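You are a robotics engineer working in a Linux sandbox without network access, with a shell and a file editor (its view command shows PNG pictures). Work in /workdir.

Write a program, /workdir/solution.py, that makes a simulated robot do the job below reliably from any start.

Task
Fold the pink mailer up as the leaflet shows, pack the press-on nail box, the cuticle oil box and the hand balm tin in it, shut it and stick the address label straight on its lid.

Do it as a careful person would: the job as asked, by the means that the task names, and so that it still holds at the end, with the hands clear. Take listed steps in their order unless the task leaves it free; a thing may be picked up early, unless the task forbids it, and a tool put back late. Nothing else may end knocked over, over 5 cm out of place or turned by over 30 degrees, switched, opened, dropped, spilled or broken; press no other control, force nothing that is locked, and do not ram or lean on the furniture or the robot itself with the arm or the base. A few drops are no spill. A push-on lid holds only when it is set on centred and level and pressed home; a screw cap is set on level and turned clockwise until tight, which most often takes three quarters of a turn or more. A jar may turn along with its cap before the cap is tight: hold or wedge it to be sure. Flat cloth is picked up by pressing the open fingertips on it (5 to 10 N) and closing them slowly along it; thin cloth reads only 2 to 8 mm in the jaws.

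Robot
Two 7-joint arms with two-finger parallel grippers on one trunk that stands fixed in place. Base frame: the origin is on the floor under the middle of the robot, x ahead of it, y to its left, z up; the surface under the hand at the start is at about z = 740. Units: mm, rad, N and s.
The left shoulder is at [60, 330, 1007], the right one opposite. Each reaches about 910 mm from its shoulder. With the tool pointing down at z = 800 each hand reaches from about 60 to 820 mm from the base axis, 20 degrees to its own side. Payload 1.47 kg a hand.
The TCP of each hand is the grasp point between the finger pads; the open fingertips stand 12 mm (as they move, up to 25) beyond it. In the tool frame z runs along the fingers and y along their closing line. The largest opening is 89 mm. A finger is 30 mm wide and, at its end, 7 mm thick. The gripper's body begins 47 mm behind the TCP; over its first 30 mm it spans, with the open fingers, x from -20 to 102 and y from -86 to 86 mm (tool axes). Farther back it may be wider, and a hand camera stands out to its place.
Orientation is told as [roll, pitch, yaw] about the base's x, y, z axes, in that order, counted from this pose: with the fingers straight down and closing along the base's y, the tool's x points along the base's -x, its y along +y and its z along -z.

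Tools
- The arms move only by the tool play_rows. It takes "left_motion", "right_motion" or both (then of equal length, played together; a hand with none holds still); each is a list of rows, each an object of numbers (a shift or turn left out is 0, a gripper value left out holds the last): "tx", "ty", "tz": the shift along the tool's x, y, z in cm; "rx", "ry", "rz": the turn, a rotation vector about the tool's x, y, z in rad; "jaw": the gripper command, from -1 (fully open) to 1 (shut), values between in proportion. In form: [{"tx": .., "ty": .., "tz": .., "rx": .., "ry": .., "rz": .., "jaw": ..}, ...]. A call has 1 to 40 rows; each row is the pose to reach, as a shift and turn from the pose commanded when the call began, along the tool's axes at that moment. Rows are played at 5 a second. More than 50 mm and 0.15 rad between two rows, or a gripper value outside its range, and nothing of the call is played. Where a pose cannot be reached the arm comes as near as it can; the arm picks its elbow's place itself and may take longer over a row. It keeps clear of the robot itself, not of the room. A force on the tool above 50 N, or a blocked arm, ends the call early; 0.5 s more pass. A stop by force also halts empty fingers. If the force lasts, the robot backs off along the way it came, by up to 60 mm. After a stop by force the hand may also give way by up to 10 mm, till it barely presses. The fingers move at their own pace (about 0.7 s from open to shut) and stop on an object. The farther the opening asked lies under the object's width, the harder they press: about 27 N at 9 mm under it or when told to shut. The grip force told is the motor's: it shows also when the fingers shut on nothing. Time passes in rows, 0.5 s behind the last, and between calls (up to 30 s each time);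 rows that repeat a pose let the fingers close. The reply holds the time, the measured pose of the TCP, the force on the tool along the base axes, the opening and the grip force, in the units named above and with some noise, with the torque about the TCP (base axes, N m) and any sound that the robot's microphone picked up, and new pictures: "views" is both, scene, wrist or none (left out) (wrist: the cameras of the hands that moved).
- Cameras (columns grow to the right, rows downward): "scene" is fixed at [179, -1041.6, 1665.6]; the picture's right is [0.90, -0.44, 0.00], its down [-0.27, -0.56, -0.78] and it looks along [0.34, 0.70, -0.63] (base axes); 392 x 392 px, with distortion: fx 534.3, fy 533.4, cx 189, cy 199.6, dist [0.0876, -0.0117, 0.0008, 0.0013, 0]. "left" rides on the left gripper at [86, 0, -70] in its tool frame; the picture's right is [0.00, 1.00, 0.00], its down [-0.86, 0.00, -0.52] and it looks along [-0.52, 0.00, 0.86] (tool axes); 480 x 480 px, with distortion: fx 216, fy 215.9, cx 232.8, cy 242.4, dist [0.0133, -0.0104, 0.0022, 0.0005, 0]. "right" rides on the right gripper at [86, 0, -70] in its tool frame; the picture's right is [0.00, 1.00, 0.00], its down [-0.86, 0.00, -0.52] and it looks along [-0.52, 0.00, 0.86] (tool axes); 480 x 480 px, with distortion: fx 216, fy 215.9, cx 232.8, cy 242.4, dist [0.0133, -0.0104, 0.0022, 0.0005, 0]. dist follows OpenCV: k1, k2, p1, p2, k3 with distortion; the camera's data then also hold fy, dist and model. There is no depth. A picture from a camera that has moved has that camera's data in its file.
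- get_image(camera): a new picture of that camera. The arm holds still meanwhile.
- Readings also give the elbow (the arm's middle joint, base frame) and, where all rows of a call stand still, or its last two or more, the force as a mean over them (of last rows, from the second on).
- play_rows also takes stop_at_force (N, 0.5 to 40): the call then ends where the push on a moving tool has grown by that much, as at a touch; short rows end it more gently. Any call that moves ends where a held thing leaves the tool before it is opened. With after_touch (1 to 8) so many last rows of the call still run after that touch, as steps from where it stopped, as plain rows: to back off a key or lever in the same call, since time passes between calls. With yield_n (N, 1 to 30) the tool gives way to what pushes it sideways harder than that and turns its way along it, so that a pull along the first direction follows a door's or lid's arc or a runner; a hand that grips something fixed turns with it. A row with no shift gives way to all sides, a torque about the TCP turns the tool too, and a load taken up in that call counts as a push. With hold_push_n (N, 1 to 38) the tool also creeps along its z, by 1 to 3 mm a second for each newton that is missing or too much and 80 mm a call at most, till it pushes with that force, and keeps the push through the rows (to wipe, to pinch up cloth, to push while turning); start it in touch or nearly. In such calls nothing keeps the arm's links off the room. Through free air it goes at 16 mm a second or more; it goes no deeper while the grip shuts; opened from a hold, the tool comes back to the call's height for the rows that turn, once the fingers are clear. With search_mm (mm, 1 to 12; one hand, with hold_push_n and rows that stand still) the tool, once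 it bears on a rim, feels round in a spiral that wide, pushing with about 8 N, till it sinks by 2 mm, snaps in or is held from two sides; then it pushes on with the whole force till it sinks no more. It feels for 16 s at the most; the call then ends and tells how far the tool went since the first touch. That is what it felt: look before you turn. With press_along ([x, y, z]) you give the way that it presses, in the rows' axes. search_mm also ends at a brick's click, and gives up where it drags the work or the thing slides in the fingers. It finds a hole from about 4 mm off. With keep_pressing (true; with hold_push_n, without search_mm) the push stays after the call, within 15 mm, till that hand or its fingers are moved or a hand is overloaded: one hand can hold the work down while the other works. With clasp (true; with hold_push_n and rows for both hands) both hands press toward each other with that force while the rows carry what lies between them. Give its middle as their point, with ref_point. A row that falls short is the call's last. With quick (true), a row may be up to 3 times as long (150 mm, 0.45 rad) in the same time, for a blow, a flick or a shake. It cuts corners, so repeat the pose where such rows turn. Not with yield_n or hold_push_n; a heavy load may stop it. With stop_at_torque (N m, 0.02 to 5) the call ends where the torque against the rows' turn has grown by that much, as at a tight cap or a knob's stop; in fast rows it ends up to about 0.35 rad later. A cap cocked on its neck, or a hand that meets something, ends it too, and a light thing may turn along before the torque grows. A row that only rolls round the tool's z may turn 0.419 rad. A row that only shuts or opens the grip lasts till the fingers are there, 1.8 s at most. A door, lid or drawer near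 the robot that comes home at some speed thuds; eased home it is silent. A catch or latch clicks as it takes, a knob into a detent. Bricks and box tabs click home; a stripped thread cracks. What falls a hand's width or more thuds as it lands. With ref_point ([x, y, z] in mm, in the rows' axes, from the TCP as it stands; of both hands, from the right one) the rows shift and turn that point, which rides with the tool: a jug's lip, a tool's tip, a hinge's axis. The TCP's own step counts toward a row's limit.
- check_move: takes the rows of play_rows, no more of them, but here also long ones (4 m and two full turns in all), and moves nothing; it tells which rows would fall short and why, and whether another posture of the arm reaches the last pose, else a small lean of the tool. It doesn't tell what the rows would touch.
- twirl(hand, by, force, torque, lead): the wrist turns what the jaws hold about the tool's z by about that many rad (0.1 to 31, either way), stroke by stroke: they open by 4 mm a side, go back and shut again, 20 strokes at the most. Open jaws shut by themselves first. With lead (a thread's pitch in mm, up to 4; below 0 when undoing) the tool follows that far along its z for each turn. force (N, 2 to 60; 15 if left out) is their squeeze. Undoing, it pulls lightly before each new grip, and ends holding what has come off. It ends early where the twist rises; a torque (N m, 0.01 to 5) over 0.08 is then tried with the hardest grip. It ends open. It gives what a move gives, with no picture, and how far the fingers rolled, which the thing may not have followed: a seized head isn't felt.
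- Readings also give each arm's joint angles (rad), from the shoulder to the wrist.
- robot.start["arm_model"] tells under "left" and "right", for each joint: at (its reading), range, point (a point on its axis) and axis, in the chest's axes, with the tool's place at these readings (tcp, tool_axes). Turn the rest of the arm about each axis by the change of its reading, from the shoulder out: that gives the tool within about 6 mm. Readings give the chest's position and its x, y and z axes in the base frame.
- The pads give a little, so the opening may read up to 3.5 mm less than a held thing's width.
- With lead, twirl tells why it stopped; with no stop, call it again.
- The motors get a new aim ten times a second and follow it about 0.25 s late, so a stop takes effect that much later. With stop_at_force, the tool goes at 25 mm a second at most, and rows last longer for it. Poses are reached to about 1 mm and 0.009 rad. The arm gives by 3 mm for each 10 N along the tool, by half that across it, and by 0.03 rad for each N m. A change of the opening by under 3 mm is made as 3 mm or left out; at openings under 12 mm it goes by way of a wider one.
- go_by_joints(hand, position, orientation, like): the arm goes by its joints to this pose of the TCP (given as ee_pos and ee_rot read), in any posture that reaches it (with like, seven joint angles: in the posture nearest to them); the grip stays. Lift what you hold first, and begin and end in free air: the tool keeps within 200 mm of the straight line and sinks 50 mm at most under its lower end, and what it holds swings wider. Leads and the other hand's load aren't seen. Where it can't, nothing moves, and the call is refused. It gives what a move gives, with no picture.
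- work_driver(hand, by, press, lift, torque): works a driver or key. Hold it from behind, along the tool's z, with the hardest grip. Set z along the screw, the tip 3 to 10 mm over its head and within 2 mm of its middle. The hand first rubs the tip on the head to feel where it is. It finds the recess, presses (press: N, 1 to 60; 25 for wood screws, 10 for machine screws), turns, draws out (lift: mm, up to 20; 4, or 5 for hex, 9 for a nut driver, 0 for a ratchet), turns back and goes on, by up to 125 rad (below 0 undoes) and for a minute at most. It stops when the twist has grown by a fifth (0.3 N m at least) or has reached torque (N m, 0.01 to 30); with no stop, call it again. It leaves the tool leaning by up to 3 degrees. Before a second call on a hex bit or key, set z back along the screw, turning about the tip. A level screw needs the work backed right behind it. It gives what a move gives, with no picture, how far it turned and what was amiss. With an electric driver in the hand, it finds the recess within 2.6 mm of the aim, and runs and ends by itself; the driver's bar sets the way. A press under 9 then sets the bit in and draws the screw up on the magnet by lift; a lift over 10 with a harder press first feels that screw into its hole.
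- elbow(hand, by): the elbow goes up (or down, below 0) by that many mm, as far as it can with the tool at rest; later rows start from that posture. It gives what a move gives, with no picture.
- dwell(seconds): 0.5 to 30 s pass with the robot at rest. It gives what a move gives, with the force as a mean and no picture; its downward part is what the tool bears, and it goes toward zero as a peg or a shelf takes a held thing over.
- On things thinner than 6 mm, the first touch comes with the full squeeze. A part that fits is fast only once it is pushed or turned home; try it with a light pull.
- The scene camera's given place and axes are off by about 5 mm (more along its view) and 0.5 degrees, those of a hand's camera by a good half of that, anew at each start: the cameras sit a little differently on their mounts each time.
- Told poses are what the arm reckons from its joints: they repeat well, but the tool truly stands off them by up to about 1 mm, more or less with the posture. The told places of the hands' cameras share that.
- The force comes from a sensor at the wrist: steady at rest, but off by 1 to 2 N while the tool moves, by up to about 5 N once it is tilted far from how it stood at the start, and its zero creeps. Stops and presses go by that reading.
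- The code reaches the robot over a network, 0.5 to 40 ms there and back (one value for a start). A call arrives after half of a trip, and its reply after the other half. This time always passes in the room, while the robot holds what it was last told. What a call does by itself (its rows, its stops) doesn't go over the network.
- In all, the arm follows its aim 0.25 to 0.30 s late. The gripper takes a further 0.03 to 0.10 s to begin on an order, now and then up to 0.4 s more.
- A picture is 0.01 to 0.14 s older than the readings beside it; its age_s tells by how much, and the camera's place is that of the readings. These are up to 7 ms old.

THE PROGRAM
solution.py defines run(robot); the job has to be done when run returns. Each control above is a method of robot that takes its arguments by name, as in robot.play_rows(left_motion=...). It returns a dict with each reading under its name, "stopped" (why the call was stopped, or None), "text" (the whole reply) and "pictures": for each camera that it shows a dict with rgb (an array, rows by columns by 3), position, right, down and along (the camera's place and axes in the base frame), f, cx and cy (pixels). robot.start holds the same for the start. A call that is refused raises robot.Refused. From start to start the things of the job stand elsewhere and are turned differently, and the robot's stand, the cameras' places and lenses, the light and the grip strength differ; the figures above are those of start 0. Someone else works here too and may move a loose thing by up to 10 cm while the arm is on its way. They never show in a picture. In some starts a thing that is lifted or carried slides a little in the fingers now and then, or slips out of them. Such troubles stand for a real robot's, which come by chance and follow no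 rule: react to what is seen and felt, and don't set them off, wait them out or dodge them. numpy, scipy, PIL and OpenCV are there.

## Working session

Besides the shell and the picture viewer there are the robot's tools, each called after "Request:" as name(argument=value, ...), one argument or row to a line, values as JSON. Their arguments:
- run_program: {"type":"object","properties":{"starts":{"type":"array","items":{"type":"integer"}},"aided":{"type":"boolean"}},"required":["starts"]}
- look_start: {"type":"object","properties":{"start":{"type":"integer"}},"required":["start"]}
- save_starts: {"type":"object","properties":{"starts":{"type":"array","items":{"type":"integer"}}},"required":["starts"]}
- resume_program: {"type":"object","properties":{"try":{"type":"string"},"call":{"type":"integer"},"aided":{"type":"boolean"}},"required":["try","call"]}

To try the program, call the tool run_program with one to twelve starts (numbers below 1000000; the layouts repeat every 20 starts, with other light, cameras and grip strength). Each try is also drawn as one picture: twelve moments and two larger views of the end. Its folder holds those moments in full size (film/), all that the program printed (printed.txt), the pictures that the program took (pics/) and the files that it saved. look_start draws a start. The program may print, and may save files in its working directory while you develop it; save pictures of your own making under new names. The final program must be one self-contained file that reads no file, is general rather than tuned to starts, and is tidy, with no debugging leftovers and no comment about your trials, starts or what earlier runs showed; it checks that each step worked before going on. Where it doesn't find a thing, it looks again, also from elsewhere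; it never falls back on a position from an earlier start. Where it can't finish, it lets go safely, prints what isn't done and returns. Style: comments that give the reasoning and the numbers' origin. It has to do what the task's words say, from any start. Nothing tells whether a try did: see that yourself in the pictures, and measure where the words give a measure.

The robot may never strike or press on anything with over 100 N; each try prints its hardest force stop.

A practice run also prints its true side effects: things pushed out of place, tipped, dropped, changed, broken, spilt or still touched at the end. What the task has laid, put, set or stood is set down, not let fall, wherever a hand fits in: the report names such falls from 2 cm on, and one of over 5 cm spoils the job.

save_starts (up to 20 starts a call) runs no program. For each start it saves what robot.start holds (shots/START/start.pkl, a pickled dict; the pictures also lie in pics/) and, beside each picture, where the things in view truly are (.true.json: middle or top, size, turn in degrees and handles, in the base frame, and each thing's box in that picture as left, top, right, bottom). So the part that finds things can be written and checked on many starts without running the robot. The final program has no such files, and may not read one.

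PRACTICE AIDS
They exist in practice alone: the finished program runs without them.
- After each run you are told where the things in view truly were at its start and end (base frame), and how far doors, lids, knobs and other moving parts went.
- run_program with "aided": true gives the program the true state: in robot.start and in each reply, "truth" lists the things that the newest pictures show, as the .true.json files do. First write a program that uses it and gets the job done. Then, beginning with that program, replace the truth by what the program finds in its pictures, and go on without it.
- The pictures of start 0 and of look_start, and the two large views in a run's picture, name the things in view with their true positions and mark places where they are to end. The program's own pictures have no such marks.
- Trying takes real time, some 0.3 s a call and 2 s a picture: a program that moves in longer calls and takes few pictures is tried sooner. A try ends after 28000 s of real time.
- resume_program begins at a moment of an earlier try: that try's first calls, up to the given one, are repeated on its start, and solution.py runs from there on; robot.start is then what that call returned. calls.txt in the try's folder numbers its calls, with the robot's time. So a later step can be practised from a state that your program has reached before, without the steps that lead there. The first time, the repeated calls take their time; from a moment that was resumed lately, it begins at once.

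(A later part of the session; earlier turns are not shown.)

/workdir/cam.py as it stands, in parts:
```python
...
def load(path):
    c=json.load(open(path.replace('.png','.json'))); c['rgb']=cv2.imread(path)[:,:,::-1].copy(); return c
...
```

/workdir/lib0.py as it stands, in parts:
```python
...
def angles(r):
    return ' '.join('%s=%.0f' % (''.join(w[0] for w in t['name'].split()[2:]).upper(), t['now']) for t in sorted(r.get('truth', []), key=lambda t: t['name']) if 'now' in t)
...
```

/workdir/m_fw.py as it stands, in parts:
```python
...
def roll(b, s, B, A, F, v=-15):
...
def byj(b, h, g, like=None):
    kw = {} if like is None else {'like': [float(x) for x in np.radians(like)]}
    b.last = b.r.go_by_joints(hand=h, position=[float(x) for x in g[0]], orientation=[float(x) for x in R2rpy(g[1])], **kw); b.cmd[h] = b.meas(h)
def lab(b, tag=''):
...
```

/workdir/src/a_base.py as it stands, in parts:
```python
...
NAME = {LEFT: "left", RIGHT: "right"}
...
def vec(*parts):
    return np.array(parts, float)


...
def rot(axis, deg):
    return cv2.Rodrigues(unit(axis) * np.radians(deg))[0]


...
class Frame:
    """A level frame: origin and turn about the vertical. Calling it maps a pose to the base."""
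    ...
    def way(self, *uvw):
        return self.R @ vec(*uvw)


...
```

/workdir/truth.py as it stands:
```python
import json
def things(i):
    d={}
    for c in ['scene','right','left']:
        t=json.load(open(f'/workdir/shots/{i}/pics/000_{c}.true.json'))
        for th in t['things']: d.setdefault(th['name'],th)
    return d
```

View /workdir/v/a.png

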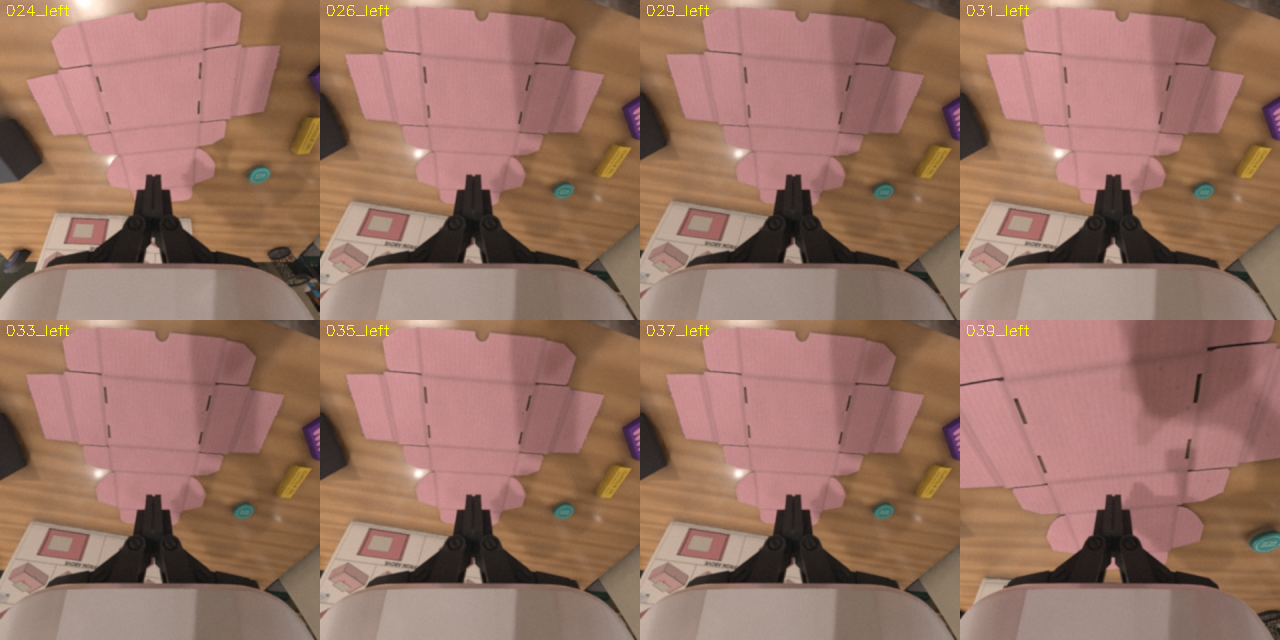

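```bash
cd /workdir/src && cat > b_vision.py <<'EOF'


# ---------------------------------------------------------------- seeing
# Everything is found the same way. A model, a dict of numbers that `shape` turns into flat faces,
# is laid over the hand cameras' pictures: first coarsely by its colour, then to a fraction of a
# pixel by its outline against the wooden table.

class Colour(NamedTuple):
    """A range of hue in degrees with the least saturation; no hue at all stands for white."""
    low: Optional[float] = None
    high: Optional[float] = None
    saturation: float = 0.0


WOOD, WHITE = Colour(18, 37, 0.3), Colour()
PINK, PURPLE = Colour(-18, 17, 0.16), Colour(-110, -35, 0.22)
YELLOW, TEAL = Colour(36, 60, 0.52), Colour(135, 200, 0.2)


class View:
    """One picture of a hand camera. `mount` is that camera's shift (mm) and turn (degrees) from
    its told place, in its own axes; all views of one camera share the array."""

    def __init__(self, picture, mount):
        self.camera, self.mount = picture, mount
        self.position = np.asarray(picture["position"], float)
        self.axes = np.array([picture["right"], picture["down"], picture["along"]], float)
        self.rgb = cv2.GaussianBlur(np.asarray(picture["rgb"], np.float32), (0, 0), 0.7)
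        r, g, b = self.rgb.transpose(2, 0, 1)
        self.chroma = r - (g + b) / 2 + 0.866j * (g - b)
        self.hue = np.degrees(np.angle(self.chroma))
        self.value = self.rgb.max(2)
        self.saturation = 1 - self.rgb.min(2) / np.maximum(self.value, 1)

    def mask(self, colour):
        if colour.low is None:
            return (self.saturation < 0.24) & (self.value > 0.62 * np.percentile(self.value, 99.5))
        return (((self.hue - colour.low) % 360 < colour.high - colour.low)
                & (self.saturation > colour.saturation) & (self.value > 50))

    def contrast(self, colour, region):
        """A picture that is low on the thing and high beside it. For a coloured thing it is the
        part of each pixel's colour across the thing's own hue: zero on the thing, on its grey cut
        edges and under glare, whatever the light."""
        if colour.low is None:
            return -self.rgb[..., 2]
        own = np.angle(self.chroma[region].sum())
        return (self.chroma * np.exp(-1j * own)).imag * np.sign(np.sin(np.radians(28) - own))

    def project(self, points):
        q = (points - self.position) @ self.axes.T
        q = q @ cv2.Rodrigues(np.radians(self.mount[3:]))[0].T + self.mount[:3]
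        x, y = (q[:, :2] / np.maximum(q[:, 2:], 15)).T
        k1, k2, p1, p2, k3 = self.camera["dist"]
        r2 = np.minimum(x * x + y * y, 2.5)              # the lens formula holds only in the picture
        radial = 1 + r2 * (k1 + r2 * (k2 + r2 * k3))
        xc, yc = np.clip(x, -1.3, 1.3), np.clip(y, -1.3, 1.3)
        xd = x * radial + 2 * p1 * xc * yc + p2 * (r2 + 2 * xc * xc)
        yd = y * radial + 2 * p2 * xc * yc + p1 * (r2 + 2 * yc * yc)
        f = self.camera["f"]
        return np.c_[f * xd + self.camera["cx"], self.camera.get("fy", f) * yd + self.camera["cy"]]

    def on_plane(self, image, centre, height, half, cell):
        """`image` as it lies on a level plane: rows along x, columns along y, 0 where unseen."""
        steps = np.arange(-half, half + 1) * cell
        x, y = np.meshgrid(centre[0] + steps, centre[1] + steps, indexing="ij")
        points = np.c_[x.ravel(), y.ravel(), np.full(x.size, height)]
        return sample(image, self.project(points).reshape(*x.shape, 2))

    def silhouette(self, faces):
        mask = np.zeros(self.value.shape, np.uint8)
        for face in faces:
            cv2.fillPoly(mask, [np.round(self.project(face) * 16).astype(np.int32)], 1, shift=4)
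        return mask


def sample(image, pixels):
    pixels = pixels.astype(np.float32)
    return cv2.remap(image.astype(np.float32), pixels[..., 0], pixels[..., 1], cv2.INTER_LINEAR)


def search(views, shape, model, colour, height, span, yaws, cell=3.0):
    """Slide and turn the model over the plane at `height`. Returns the best model and its score:
    1 if the colour fills its silhouette and there is none around it."""
    centre, best = (model["x"], model["y"]), (-1.0, model)
    corners = np.vstack(shape(model))
    own = int((np.hypot(*(corners[:, :2] - centre).T).max() + 25) / cell)
    half = own + int(span / cell)
    seen = sum(view.on_plane(view.mask(colour) * 1.0 - view.mask(WOOD) * ~view.mask(colour),
                             centre, height, half, cell) for view in views) / len(views)
    eye = views[0].position
    for yaw in yaws:
        inside = np.zeros((2 * own + 1, 2 * own + 1), np.uint8)
        for face in shape({**model, "yaw": yaw}):
            flat = eye + (face - eye) * ((height - eye[2]) / np.minimum(face[:, 2:] - eye[2], -20))
            cv2.fillPoly(inside, [np.round((flat[:, :2] - centre) / cell + own)[:, ::-1].astype(np.int32)], 1)
        ring = cv2.dilate(inside, np.ones((9, 9), np.uint8)) - inside
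        weights = (inside / inside.sum() - ring / ring.sum()).astype(np.float32) / 2
        _, score, _, (j, i) = cv2.minMaxLoc(cv2.matchTemplate(seen, weights, cv2.TM_CCORR))
        if score > best[0]:
            best = score, {**model, "yaw": yaw, "x": centre[0] + (i + own - half) * cell,
                           "y": centre[1] + (j + own - half) * cell}
    return best[1], best[0]


def edge_points(faces, spacing):
    """Points along all edges, as a matrix that makes them from the corners, and one for the edges."""
    rows, first = [], 0
    for face in faces:
        for i, length in enumerate(np.linalg.norm(np.roll(face, -1, 0) - face, axis=1)):
            n = int(length / spacing + 0.7)
            rows += [(first + i, first + (i + 1) % len(face), (k + 0.5) / n) for k in range(n)]
        first += len(face)
    a, b, t = np.array(rows).T
    start, end = np.eye(first)[a.astype(int)], np.eye(first)[b.astype(int)]
    return start + (end - start) * t[:, None], end - start


def find_outline(view, faces, mix, edges, colour, reach):
    """Look up to `reach` pixels to both sides of the model's outline for the true one. Returns which
    edge points have a match, the outward normals and the matches in the picture."""
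    corners = np.vstack(faces)
    points = mix @ corners
    pixels = view.project(points)
    along = view.project(points + 0.01 * edges @ corners) - pixels
    normals = along[:, ::-1] * (1, -1) / np.maximum(np.linalg.norm(along, axis=1), 1e-9)[:, None]
    silhouette, own = view.silhouette(faces), view.mask(colour)
    cover = sample(silhouette, pixels[:, None] + vec(-1.8, 1.8)[:, None] * normals[:, None])
    normals *= np.where(cover[:, :1] > cover[:, 1:], 1, -1)
    margin = reach + 5
    chosen = np.flatnonzero((np.abs(cover[:, 0] - cover[:, 1]) > 0.8) & (pixels.min(1) > margin)
                            & (pixels.max(1) < len(own) - margin))
    if not len(chosen) or not (own & (silhouette > 0)).any():
        return chosen[:0], normals[:0], pixels[:0]
    steps = np.arange(-reach - 6, reach + 6.1, 0.5)
    lines = pixels[chosen, None] + steps[:, None] * normals[chosen, None]
    level = sample(view.contrast(colour, own & (silhouette > 0)), lines)
    inner = sample(own, lines) > 0.5
    outer = sample(~own if colour.low is None else view.mask(WOOD) & ~own, lines) > 0.5

    def beside(a, by):
        return a[:, 12 + by:len(steps) - 12 + by]

    # An edge has the thing within 6 pixels on one side and the table on the other. The fingers and
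    # the other hand are neither, so what they hide drops out.
    rise = (beside(level, 2) - beside(level, -2)) * (beside(outer, 5) & beside(outer, 8)
                                                     & (beside(inner, -5) | beside(inner, -11)))
    peak = rise.argmax(1)
    near = np.take_along_axis(np.gradient(level, axis=1), peak[:, None] + np.arange(8, 17), 1)
    near = np.maximum(near - 0.25 * near.max(1, keepdims=True), 0) + 1e-9
    offset = steps[peak + 12] + near @ np.arange(-4, 5) / near.sum(1) / 2
    found = rise.max(1) > 3
    chosen = chosen[found]
    return chosen, normals[chosen], pixels[chosen] + offset[found, None] * normals[chosen]


def fit(views, shape, model, free, colour, mounts=(), spacing=6.0, reaches=(10, 6, 3, 2, 2)):
    """Fit the numbers named in `free` (name: how far off it may be), and the given camera mounts,
    to the outline. Returns the model and the length of outline, in mm a view, that agrees with it."""
    names = list(free)
    spread = np.r_[list(free.values()), [3, 3, 3, 0.35, 0.35, 0.35] * len(mounts)]
    prior = np.r_[[model[name] for name in names], np.zeros(6 * len(mounts))]
    x = np.concatenate([prior[:len(names)], *mounts])

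    def applied(x):
        for mount, values in zip(mounts, x[len(names):].reshape(-1, 6)):
            mount[:] = values
        return {**model, **dict(zip(names, x))}

    def misses(x):
        corners = np.vstack(shape(applied(x)))
        return np.concatenate([((view.project(mix[chosen] @ corners) - pixels) * normals).sum(1)
                               for view, (chosen, normals, pixels) in zip(views, matches)])

    mix, edges = edge_points(shape(model), spacing)
    for reach in reaches:
        faces = shape(applied(x))
        matches = [find_outline(view, faces, mix, edges, colour, reach) for view in views]
        miss = misses(x)
        slopes = np.array([(misses(x + 0.01 * row) - miss) / 0.01 for row in np.eye(len(x))]).T
        step = np.zeros(len(x))
        for scale in np.linspace(reach, 0.2 * reach + 0.2, 6):
            # Neighbouring points share their errors, so each counts as if 2 pixels uncertain.
            weights = 0.25 / (1 + ((miss + slopes @ step) / scale) ** 2)
            step = -np.linalg.solve(slopes.T * weights @ slopes + np.diag(spread ** -2.0),
                                    slopes.T @ (weights * miss) + (x - prior) / spread ** 2)
        x = x + step
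    agreeing = (np.abs(misses(x)) < 1.0).sum()
    return applied(x), agreeing * spacing / len(views)
EOF
cat > c_models.py <<'EOF'


# ---------------------------------------------------------------- the things
# The mailer's frame: origin on the table under the middle of its floor, u to the right, v towards
# the lid, w up. Sizes are those of the flat blank; creases turn about the middle of the card.

CARD = 2.6
MID = CARD / 2
WALL_V, BACK_V, LID_V = 59.0, 118.0, 232.0       # creases: front and back wall, lid, tuck flap
EAR_U, WING_U = 94.8, 87.5                       # creases of the ears and of the lid's wings
OUTER_U, TOP_U, INNER_U = 98.2, 157.4, 164.0     # the three creases of a double side wall
FRONT, BACK = -1, 1                              # the sign of v at that end

EAR = [(EAR_U, 61.2), (146, 61.2), (149, 64), (149, 99.5), (124, 113), (EAR_U, 115.5)]
WING = [(WING_U, 120), (100, 124), (114, 134), (126, 149), (135, 168), (135, 207), (WING_U, 224)]
FLAP = [(82, LID_V), (82, 268), (77, 279), (66, 284)]
FLAT = {"front": 0.0, "back": 0.0, "lid": 0.0, "flap": 0.0,
        **{(part, side): 0.0 for part in ("front ear", "back ear", "outer", "top", "inner", "wing")
           for side in NAME}}


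def frame_of(model):
    return Frame((model["x"], model["y"], model["z"]), model["yaw"])


def mailer_shape(model):
    """Both faces of every panel, for a model with the mailer's place and its creases' angles."""
    faces = []

    def panel(parent, axis, through, deg, outline):
        R, point = rot(axis, deg), vec(*through, MID)
        placed = parent[0] @ R, parent[0] @ (point - R @ point) + parent[1]
        faces.extend(np.c_[outline, np.full(len(outline), w)] @ placed[0].T + placed[1] for w in (0, CARD))
        return placed

    def strip(u0, u1, v0, v1):
        return np.array([(u0, v0), (u1, v0), (u1, v1), (u0, v1)], float)

    frame = frame_of(model)
    floor = panel((frame.R, frame.origin), Z, (0, 0), 0, strip(-OUTER_U, OUTER_U, -WALL_V, WALL_V))
    front = panel(floor, -X, (0, -WALL_V), model["front"], strip(-EAR_U, EAR_U, -117.6, -WALL_V))
    back = panel(floor, X, (0, WALL_V), model["back"], strip(-EAR_U, EAR_U, WALL_V, BACK_V))
    lid = panel(back, X, (0, BACK_V), model["lid"], strip(-WING_U, WING_U, BACK_V, LID_V))
    panel(lid, X, (0, LID_V), model["flap"], np.r_[FLAP, FLAP[::-1] * vec(-1, 1)])
    for s in NAME:
        up, mirror = -s * Y, vec(s, 1)
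        outer = panel(floor, up, (s * OUTER_U, 0), model["outer", s], strip(OUTER_U, TOP_U, -59, 59) * mirror)
        top = panel(outer, up, (s * TOP_U, 0), model["top", s], strip(TOP_U, INNER_U, -55.5, 55.5) * mirror)
        panel(top, up, (s * INNER_U, 0), model["inner", s], strip(INNER_U, 220, -54, 54) * mirror)
        panel(front, up, (s * EAR_U, 0), model["front ear", s], EAR * vec(s, -1))
        panel(back, up, (s * EAR_U, 0), model["back ear", s], EAR * mirror)
        panel(lid, up, (s * WING_U, 0), model["wing", s], WING * mirror)
    return faces
EOF
cat > ../dv.py <<'EOF'
import glob, json, pickle, time
for _f in sorted(glob.glob('/workdir/src/[a-y]_*.py')): exec(open(_f).read())
np.set_printoptions(precision=2, suppress=True, linewidth=170)
from truth import things
def pic(path):
    c = json.load(open(path.replace('.png', '.json'))); c['rgb'] = cv2.imread(path)[:, :, ::-1].copy(); return c
def overlay(view, faces, colour, scale=2, spacing=6):
    im = cv2.resize(np.ascontiguousarray(np.asarray(view.camera['rgb'])[:, :, ::-1]), None, fx=scale, fy=scale, interpolation=cv2.INTER_CUBIC)
    mix, edges = edge_points(faces, spacing)
    ch, n, px = find_outline(view, faces, mix, edges, colour, 3)
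    for f in faces: cv2.polylines(im, [np.round(((view.project(f) + .5) * scale - .5) * 16).astype(np.int32)], True, (255, 0, 0), 1, cv2.LINE_AA, 4)
    m = ((view.project(mix[ch] @ np.vstack(faces)) - px) * n).sum(1)
    for p, e in zip(px, m): cv2.circle(im, tuple(np.round((p + .5) * scale - .5).astype(int)), 2, (0, 255, 0) if abs(e) < 1 else (0, 0, 255), -1)
    return im
EOF
cd ..; cat > /tmp/t1.py <<'EOF'
exec(open('/workdir/dv.py').read())
mounts={h:np.zeros(6) for h in ('left','right')}
views=[View(pic(f),mounts[h]) for h in mounts for f in sorted(glob.glob('/workdir/runs/055_start0/pics/*%s.png'%h))[1:]]
m={**FLAT,'x':550,'y':0,'z':740,'yaw':-90}
t=time.time(); m,sc=search(views[:2],mailer_shape,m,PINK,742,350,range(-180,180,4),cell=4); print(m['x'],m['y'],m['yaw'],sc,time.time()-t)
t=time.time(); m,q=fit(views,mailer_shape,m,dict(x=20,y=20,z=3,yaw=5),PINK,list(mounts.values())); print([m[k] for k in ('x','y','z','yaw')],q,mounts,time.time()-t)
# residual profile along the outline, in mm
F=frame_of(m); faces=mailer_shape(m); mix,edges=edge_points(faces,2.0); acc=[]
for v in views:
    ch,n,px=find_outline(v,faces,mix,edges,PINK,4); P=mix[ch]@np.vstack(faces)
    J=np.stack([v.project(P+F.R[:,k])-v.project(P) for k in (0,1)],2)
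    d=np.linalg.solve(J,(px-v.project(P))[...,None])[...,0]; acc.append(((P-F.origin)@F.R)[:,:2]+d)
A=np.vstack(acc); A[:,0]=np.abs(A[:,0]); np.save('/tmp/A.npy',A)
S=3; im=np.full((420*S,240*S,3),255,np.uint8); g=lambda P:np.round(np.c_[P[:,0]*S,(292-P[:,1])*S]).astype(np.int32)
for k in range(0,240,10): cv2.line(im,(k*S,0),(k*S,2000),(225,225,225) if k%50 else (170,170,170),1)
for k in range(-120,290,10): cv2.line(im,(0,(292-k)*S),(2000,(292-k)*S),(225,225,225) if k%50 else (170,170,170),1)
for p in g(A):
    if 0<=p[1]<len(im) and p[0]<im.shape[1]: im[p[1],p[0]]=(0,0,255)
for f in faces[::2]: cv2.polylines(im,[g((f-F.origin)@F.R)],True,(255,0,0),1)
cv2.imwrite('/workdir/v/a.png',im)
EOF
python3 /tmp/t1.py
```

```text
546 -120 -72 0.7452788949012756 0.28234052658081055
[np.float64(543.9318273663249), np.float64(-113.00812619584599), np.float64(740.6928057434873), np.float64(-73.84372356190255)] 1146.0 {'left': array([-1.52, -0.51,  0.35,  0.13, -0.15,  0.09]), 'right': array([-1.21, -1.68,  1.68,  0.25, -0.12,  0.18])} 1.0594878196716309
```

View /workdir/v/a.png

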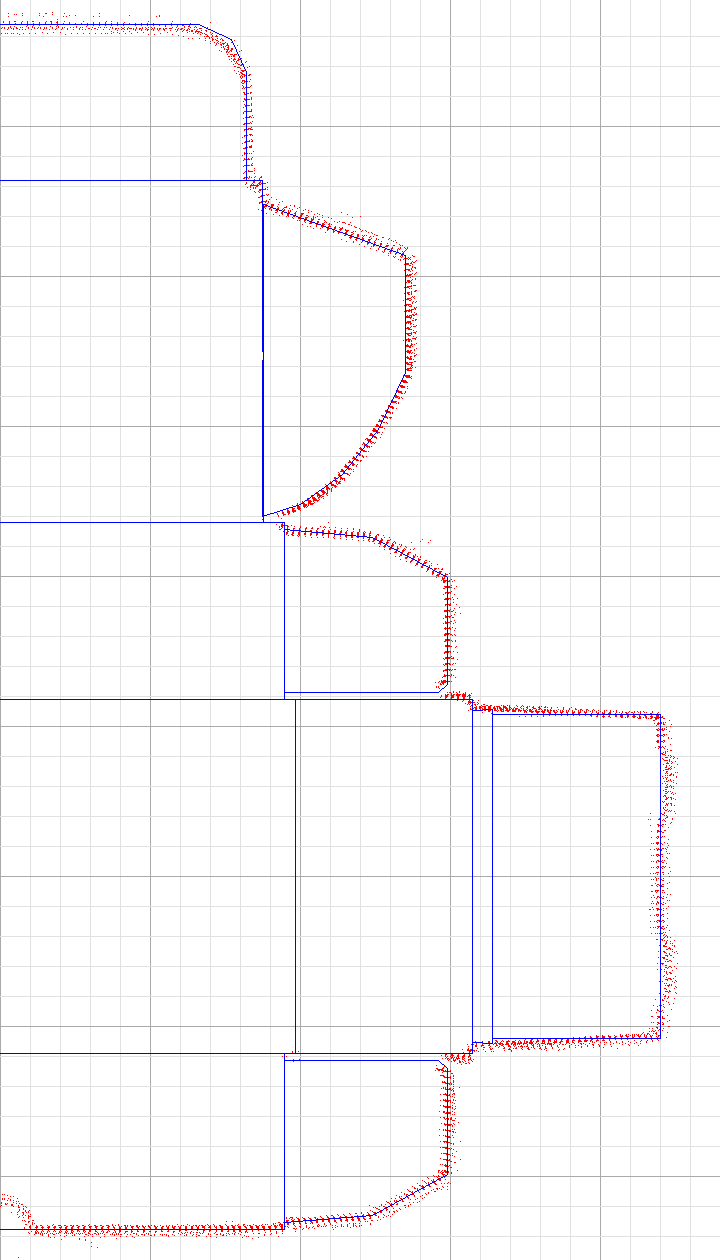

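```bash
cd /workdir; ls; ls src; cat src/a_base.py
```

```text
cam.py
crop.py
dev.py
dv.py
edges.json
edges.py
geo.py
kin.py
lib0.py
m_exp.py
m_exp_full.py
m_fw.py
m_label_exp.py
m_survey.py
mont.py
pics
pr.sh
runs
shots
side2d.py
solution.py
src
start0
truth.py
v
x_cal.py
zoom.py
a_base.py
b_vision.py
c_models.py
z_dev.py
import re
from typing import NamedTuple, Optional

import cv2
import numpy as np
from scipy.spatial.transform import Rotation

X, Y, Z = np.eye(3)
LEFT, RIGHT = -1, 1                      # a side is also the sign of u on that side of the mailer
NAME = {LEFT: "left", RIGHT: "right"}


class Trouble(Exception):
    """A step did not work and there is no way left to mend it."""


# ---------------------------------------------------------------- geometry

def vec(*parts):
    return np.array(parts, float)


def unit(v):
    return np.asarray(v, float) / np.linalg.norm(v)


def cos_sin(deg):
    return np.cos(np.radians(deg)), np.sin(np.radians(deg))


def rot(axis, deg):
    return cv2.Rodrigues(unit(axis) * np.radians(deg))[0]


def rotvec(R):
    return Rotation.from_matrix(R).as_rotvec()


def aim(along, camera_side):
    """Tool axes with the fingers pointing `along` and the camera towards `camera_side`."""
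    z = unit(along)
    x = unit(camera_side - z * (z @ camera_side))
    return np.c_[x, np.cross(z, x), z]


DOWN = aim(-Z, -X)                       # the orientation that the robot calls [0, 0, 0]
OPEN = 89.0


def tip_length(gap):
    """How far the fingertips stand beyond the TCP: they swing on 58.8 mm links, 25 at the most."""
    return 25.0 - 58.8 + np.sqrt(58.8 ** 2 - (gap / 2 - 8) ** 2)


class Pose(NamedTuple):
    """A pose of the TCP and the opening to ask for (None leaves the fingers alone)."""
    p: np.ndarray
    R: np.ndarray
    gap: Optional[float] = None

    def shifted(self, by):
        return self._replace(p=self.p + by)

    def raised(self, mm):
        return self.shifted(Z * mm)

    def backed(self, mm):
        return self.shifted(-self.R[:, 2] * mm)

    def opened(self, gap):
        return self._replace(gap=gap)

    def turned(self, axis, point, deg):
        R = rot(axis, deg)
        return Pose(point + R @ (self.p - point), R @ self.R, self.gap)


def tips_at(point, R, gap):
    """The pose that puts the middle between the fingertips at `point`."""
    return Pose(np.asarray(point, float) - R[:, 2] * tip_length(gap), R, gap)


class Frame:
    """A level frame: origin and turn about the vertical. Calling it maps a pose to the base."""

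    def __init__(self, origin, yaw):
        self.origin, self.yaw, self.R = np.asarray(origin, float), float(yaw), rot(Z, yaw)

    def __call__(self, pose):
        return Pose(self.origin + self.R @ pose.p, self.R @ pose.R, pose.gap)

    def local(self, pose):
        return Pose(self.R.T @ (pose.p - self.origin), self.R.T @ pose.R, pose.gap)

    def point(self, *uvw):
        return self.origin + self.R @ vec(*uvw)

    def way(self, *uvw):
        return self.R @ vec(*uvw)


def between(keys, steps):
    """The rows of `keys` with `steps` equal steps from each to the next, without the first."""
    keys = np.array(keys, float)
    return [a + (b - a) * (i + 1) / steps for a, b in zip(keys, keys[1:]) for i in range(steps)]


# ---------------------------------------------------------------- the arms

class Arms:
    """Both arms, driven by absolute poses. Paths and goals are dicts keyed by side."""

    ROW_MM, ROW_RAD = 48.0, 0.145        # just inside what play_rows allows between two rows

    def __init__(self, robot):
        self.robot, self.reply, self.heard = robot, robot.start, ""
        self.at = {side: self.measured(side) for side in NAME}

    def reading(self, side, what):
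        return np.array(self.reply[f"{NAME[side]}_{what}"], float)

    def measured(self, side):
        R = Rotation.from_euler("xyz", self.reading(side, "ee_rot")).as_matrix() @ DOWN
        return Pose(self.reading(side, "ee_pos"), R)

    def gap(self, side):
        return float(self.reading(side, "grip_width"))

    def take(self, reply):
        self.reply = reply
        self.heard += " ".join(line for line in reply["text"].split("\n") if "heard" in line)

    def rows(self, side, poses):
        start, rows = self.at[side], []
        for pose in poses:
            numbers = np.r_[start.R.T @ (pose.p - start.p) / 10, rotvec(start.R.T @ pose.R)]
            rows.append(dict(zip(("tx", "ty", "tz", "rx", "ry", "rz"), map(float, numbers))))
            if pose.gap is not None:
                rows[-1]["jaw"] = float(np.clip(1 - 2 * pose.gap / OPEN, -1, 1))
        return rows

    def subdivided(self, paths, mm, rad):
        out = {side: [self.at[side]] for side in paths}
        for goals in zip(*paths.values()):
            legs = [(out[side], out[side][-1], goal, rotvec(out[side][-1].R.T @ goal.R))
                    for side, goal in zip(paths, goals)]
            n = max(max(np.linalg.norm(b.p - a.p) / mm, np.linalg.norm(turn) / rad, 1)
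                    for _, a, b, turn in legs)
            n = int(np.ceil(n))
            for path, a, b, turn in legs:
                path += [Pose(a.p + (b.p - a.p) * t, a.R @ cv2.Rodrigues(turn * t)[0], b.gap)
                         for t in np.arange(1, n + 1) / n]
        return {side: path[1:] for side, path in out.items()}

    def play(self, paths, step=ROW_MM, **options):
        """Follow the paths. Returns True if a touch (stop_at_force) ended them early."""
        paths = self.subdivided(paths, step, self.ROW_RAD)
        while paths:
            part = {side: path[:40] for side, path in paths.items()}
            motions = {f"{NAME[side]}_motion": self.rows(side, path) for side, path in part.items()}
            self.take(self.robot.play_rows(**motions, **options))
            stopped, text = self.reply["stopped"], self.reply["text"]
            short = [float(mm) for mm in re.findall(r"short by ([\d.]+) mm", text)]
            for side, path in part.items():
                lost = stopped or short or "hold_push_n" in options
                self.at[side] = self.measured(side) if lost else path[-1].opened(None)
            for side in NAME:
                # A hand that gave way or crept has a new aim; once it is free, that is where it is.
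                free = np.linalg.norm(self.reading(side, "force")) < 3
                if free and np.linalg.norm(self.measured(side).p - self.at[side].p) > 2.5:
                    self.at[side] = self.measured(side)
            done = 40
            if stopped and "held thing left" in stopped:
                # Card that springs off a finger also counts as a thing leaving the hand.
                done = int(re.search(r"stopped in row (\d+)", text).group(1)) - 1
            elif stopped and "stop_at_force" in options:
                return True
            elif stopped:
                raise Trouble(f"a move was stopped: {stopped}")
            paths = {side: path[done:] for side, path in paths.items() if path[done:]}
            paths = paths and self.subdivided(paths, self.ROW_MM, self.ROW_RAD)
        return False

    def move(self, side, *poses, **options):
        return self.play({side: poses}, **options)

    def grip(self, side, gap, rows=5):
        """Work the fingers in place and tell the opening at which they end."""
        self.move(side, *[self.at[side].opened(gap)] * rows)
        return self.gap(side)

    @staticmethod
    def lean_and_yaw(side, R):
        """Split an orientation into a lean from the vertical and a yaw within the wrist's range."""
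        axis = np.cross(-Z, R[:, 2])
        lean = axis / max(np.linalg.norm(axis), 1e-9) * np.arctan2(np.linalg.norm(axis), -R[2, 2])
        level = cv2.Rodrigues(-lean)[0] @ R @ DOWN.T
        lowest = -25 if side == LEFT else -300
        return lean, (np.degrees(np.arctan2(level[1, 0], level[0, 0])) - lowest) % 360 + lowest

    def fly(self, goals):
        """Go straight through free air, turning the way round that keeps the wrist off its stop."""
        ends = {side: (self.at[side], *self.lean_and_yaw(side, self.at[side].R),
                       goal, *self.lean_and_yaw(side, goal.R)) for side, goal in goals.items()}
        n = max(max(np.linalg.norm(b.p - a.p) / 45, 1,
                    np.hypot(np.linalg.norm(lean1 - lean0), np.radians(yaw1 - yaw0)) / 0.135)
                for a, lean0, yaw0, b, lean1, yaw1 in ends.values())
        n = int(np.ceil(n))
        self.play({side: [Pose(a.p + (b.p - a.p) * t,
                               cv2.Rodrigues(lean0 + (lean1 - lean0) * t)[0]
                               @ rot(Z, yaw0 + (yaw1 - yaw0) * t) @ DOWN, b.gap)
                          for t in np.arange(1, n + 1) / n]
                   for side, (a, lean0, yaw0, b, lean1, yaw1) in ends.items()})

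    def press(self, side, newtons, keep=False):
        """Creep straight down until the hand pushes with that force."""
        along = [float(c) for c in self.at[side].R.T @ -Z]
        self.take(self.robot.play_rows(**{f"{NAME[side]}_motion": [{}] * 6}, hold_push_n=newtons,
                                       press_along=along, keep_pressing=keep))
        self.at[side] = self.measured(side)
```

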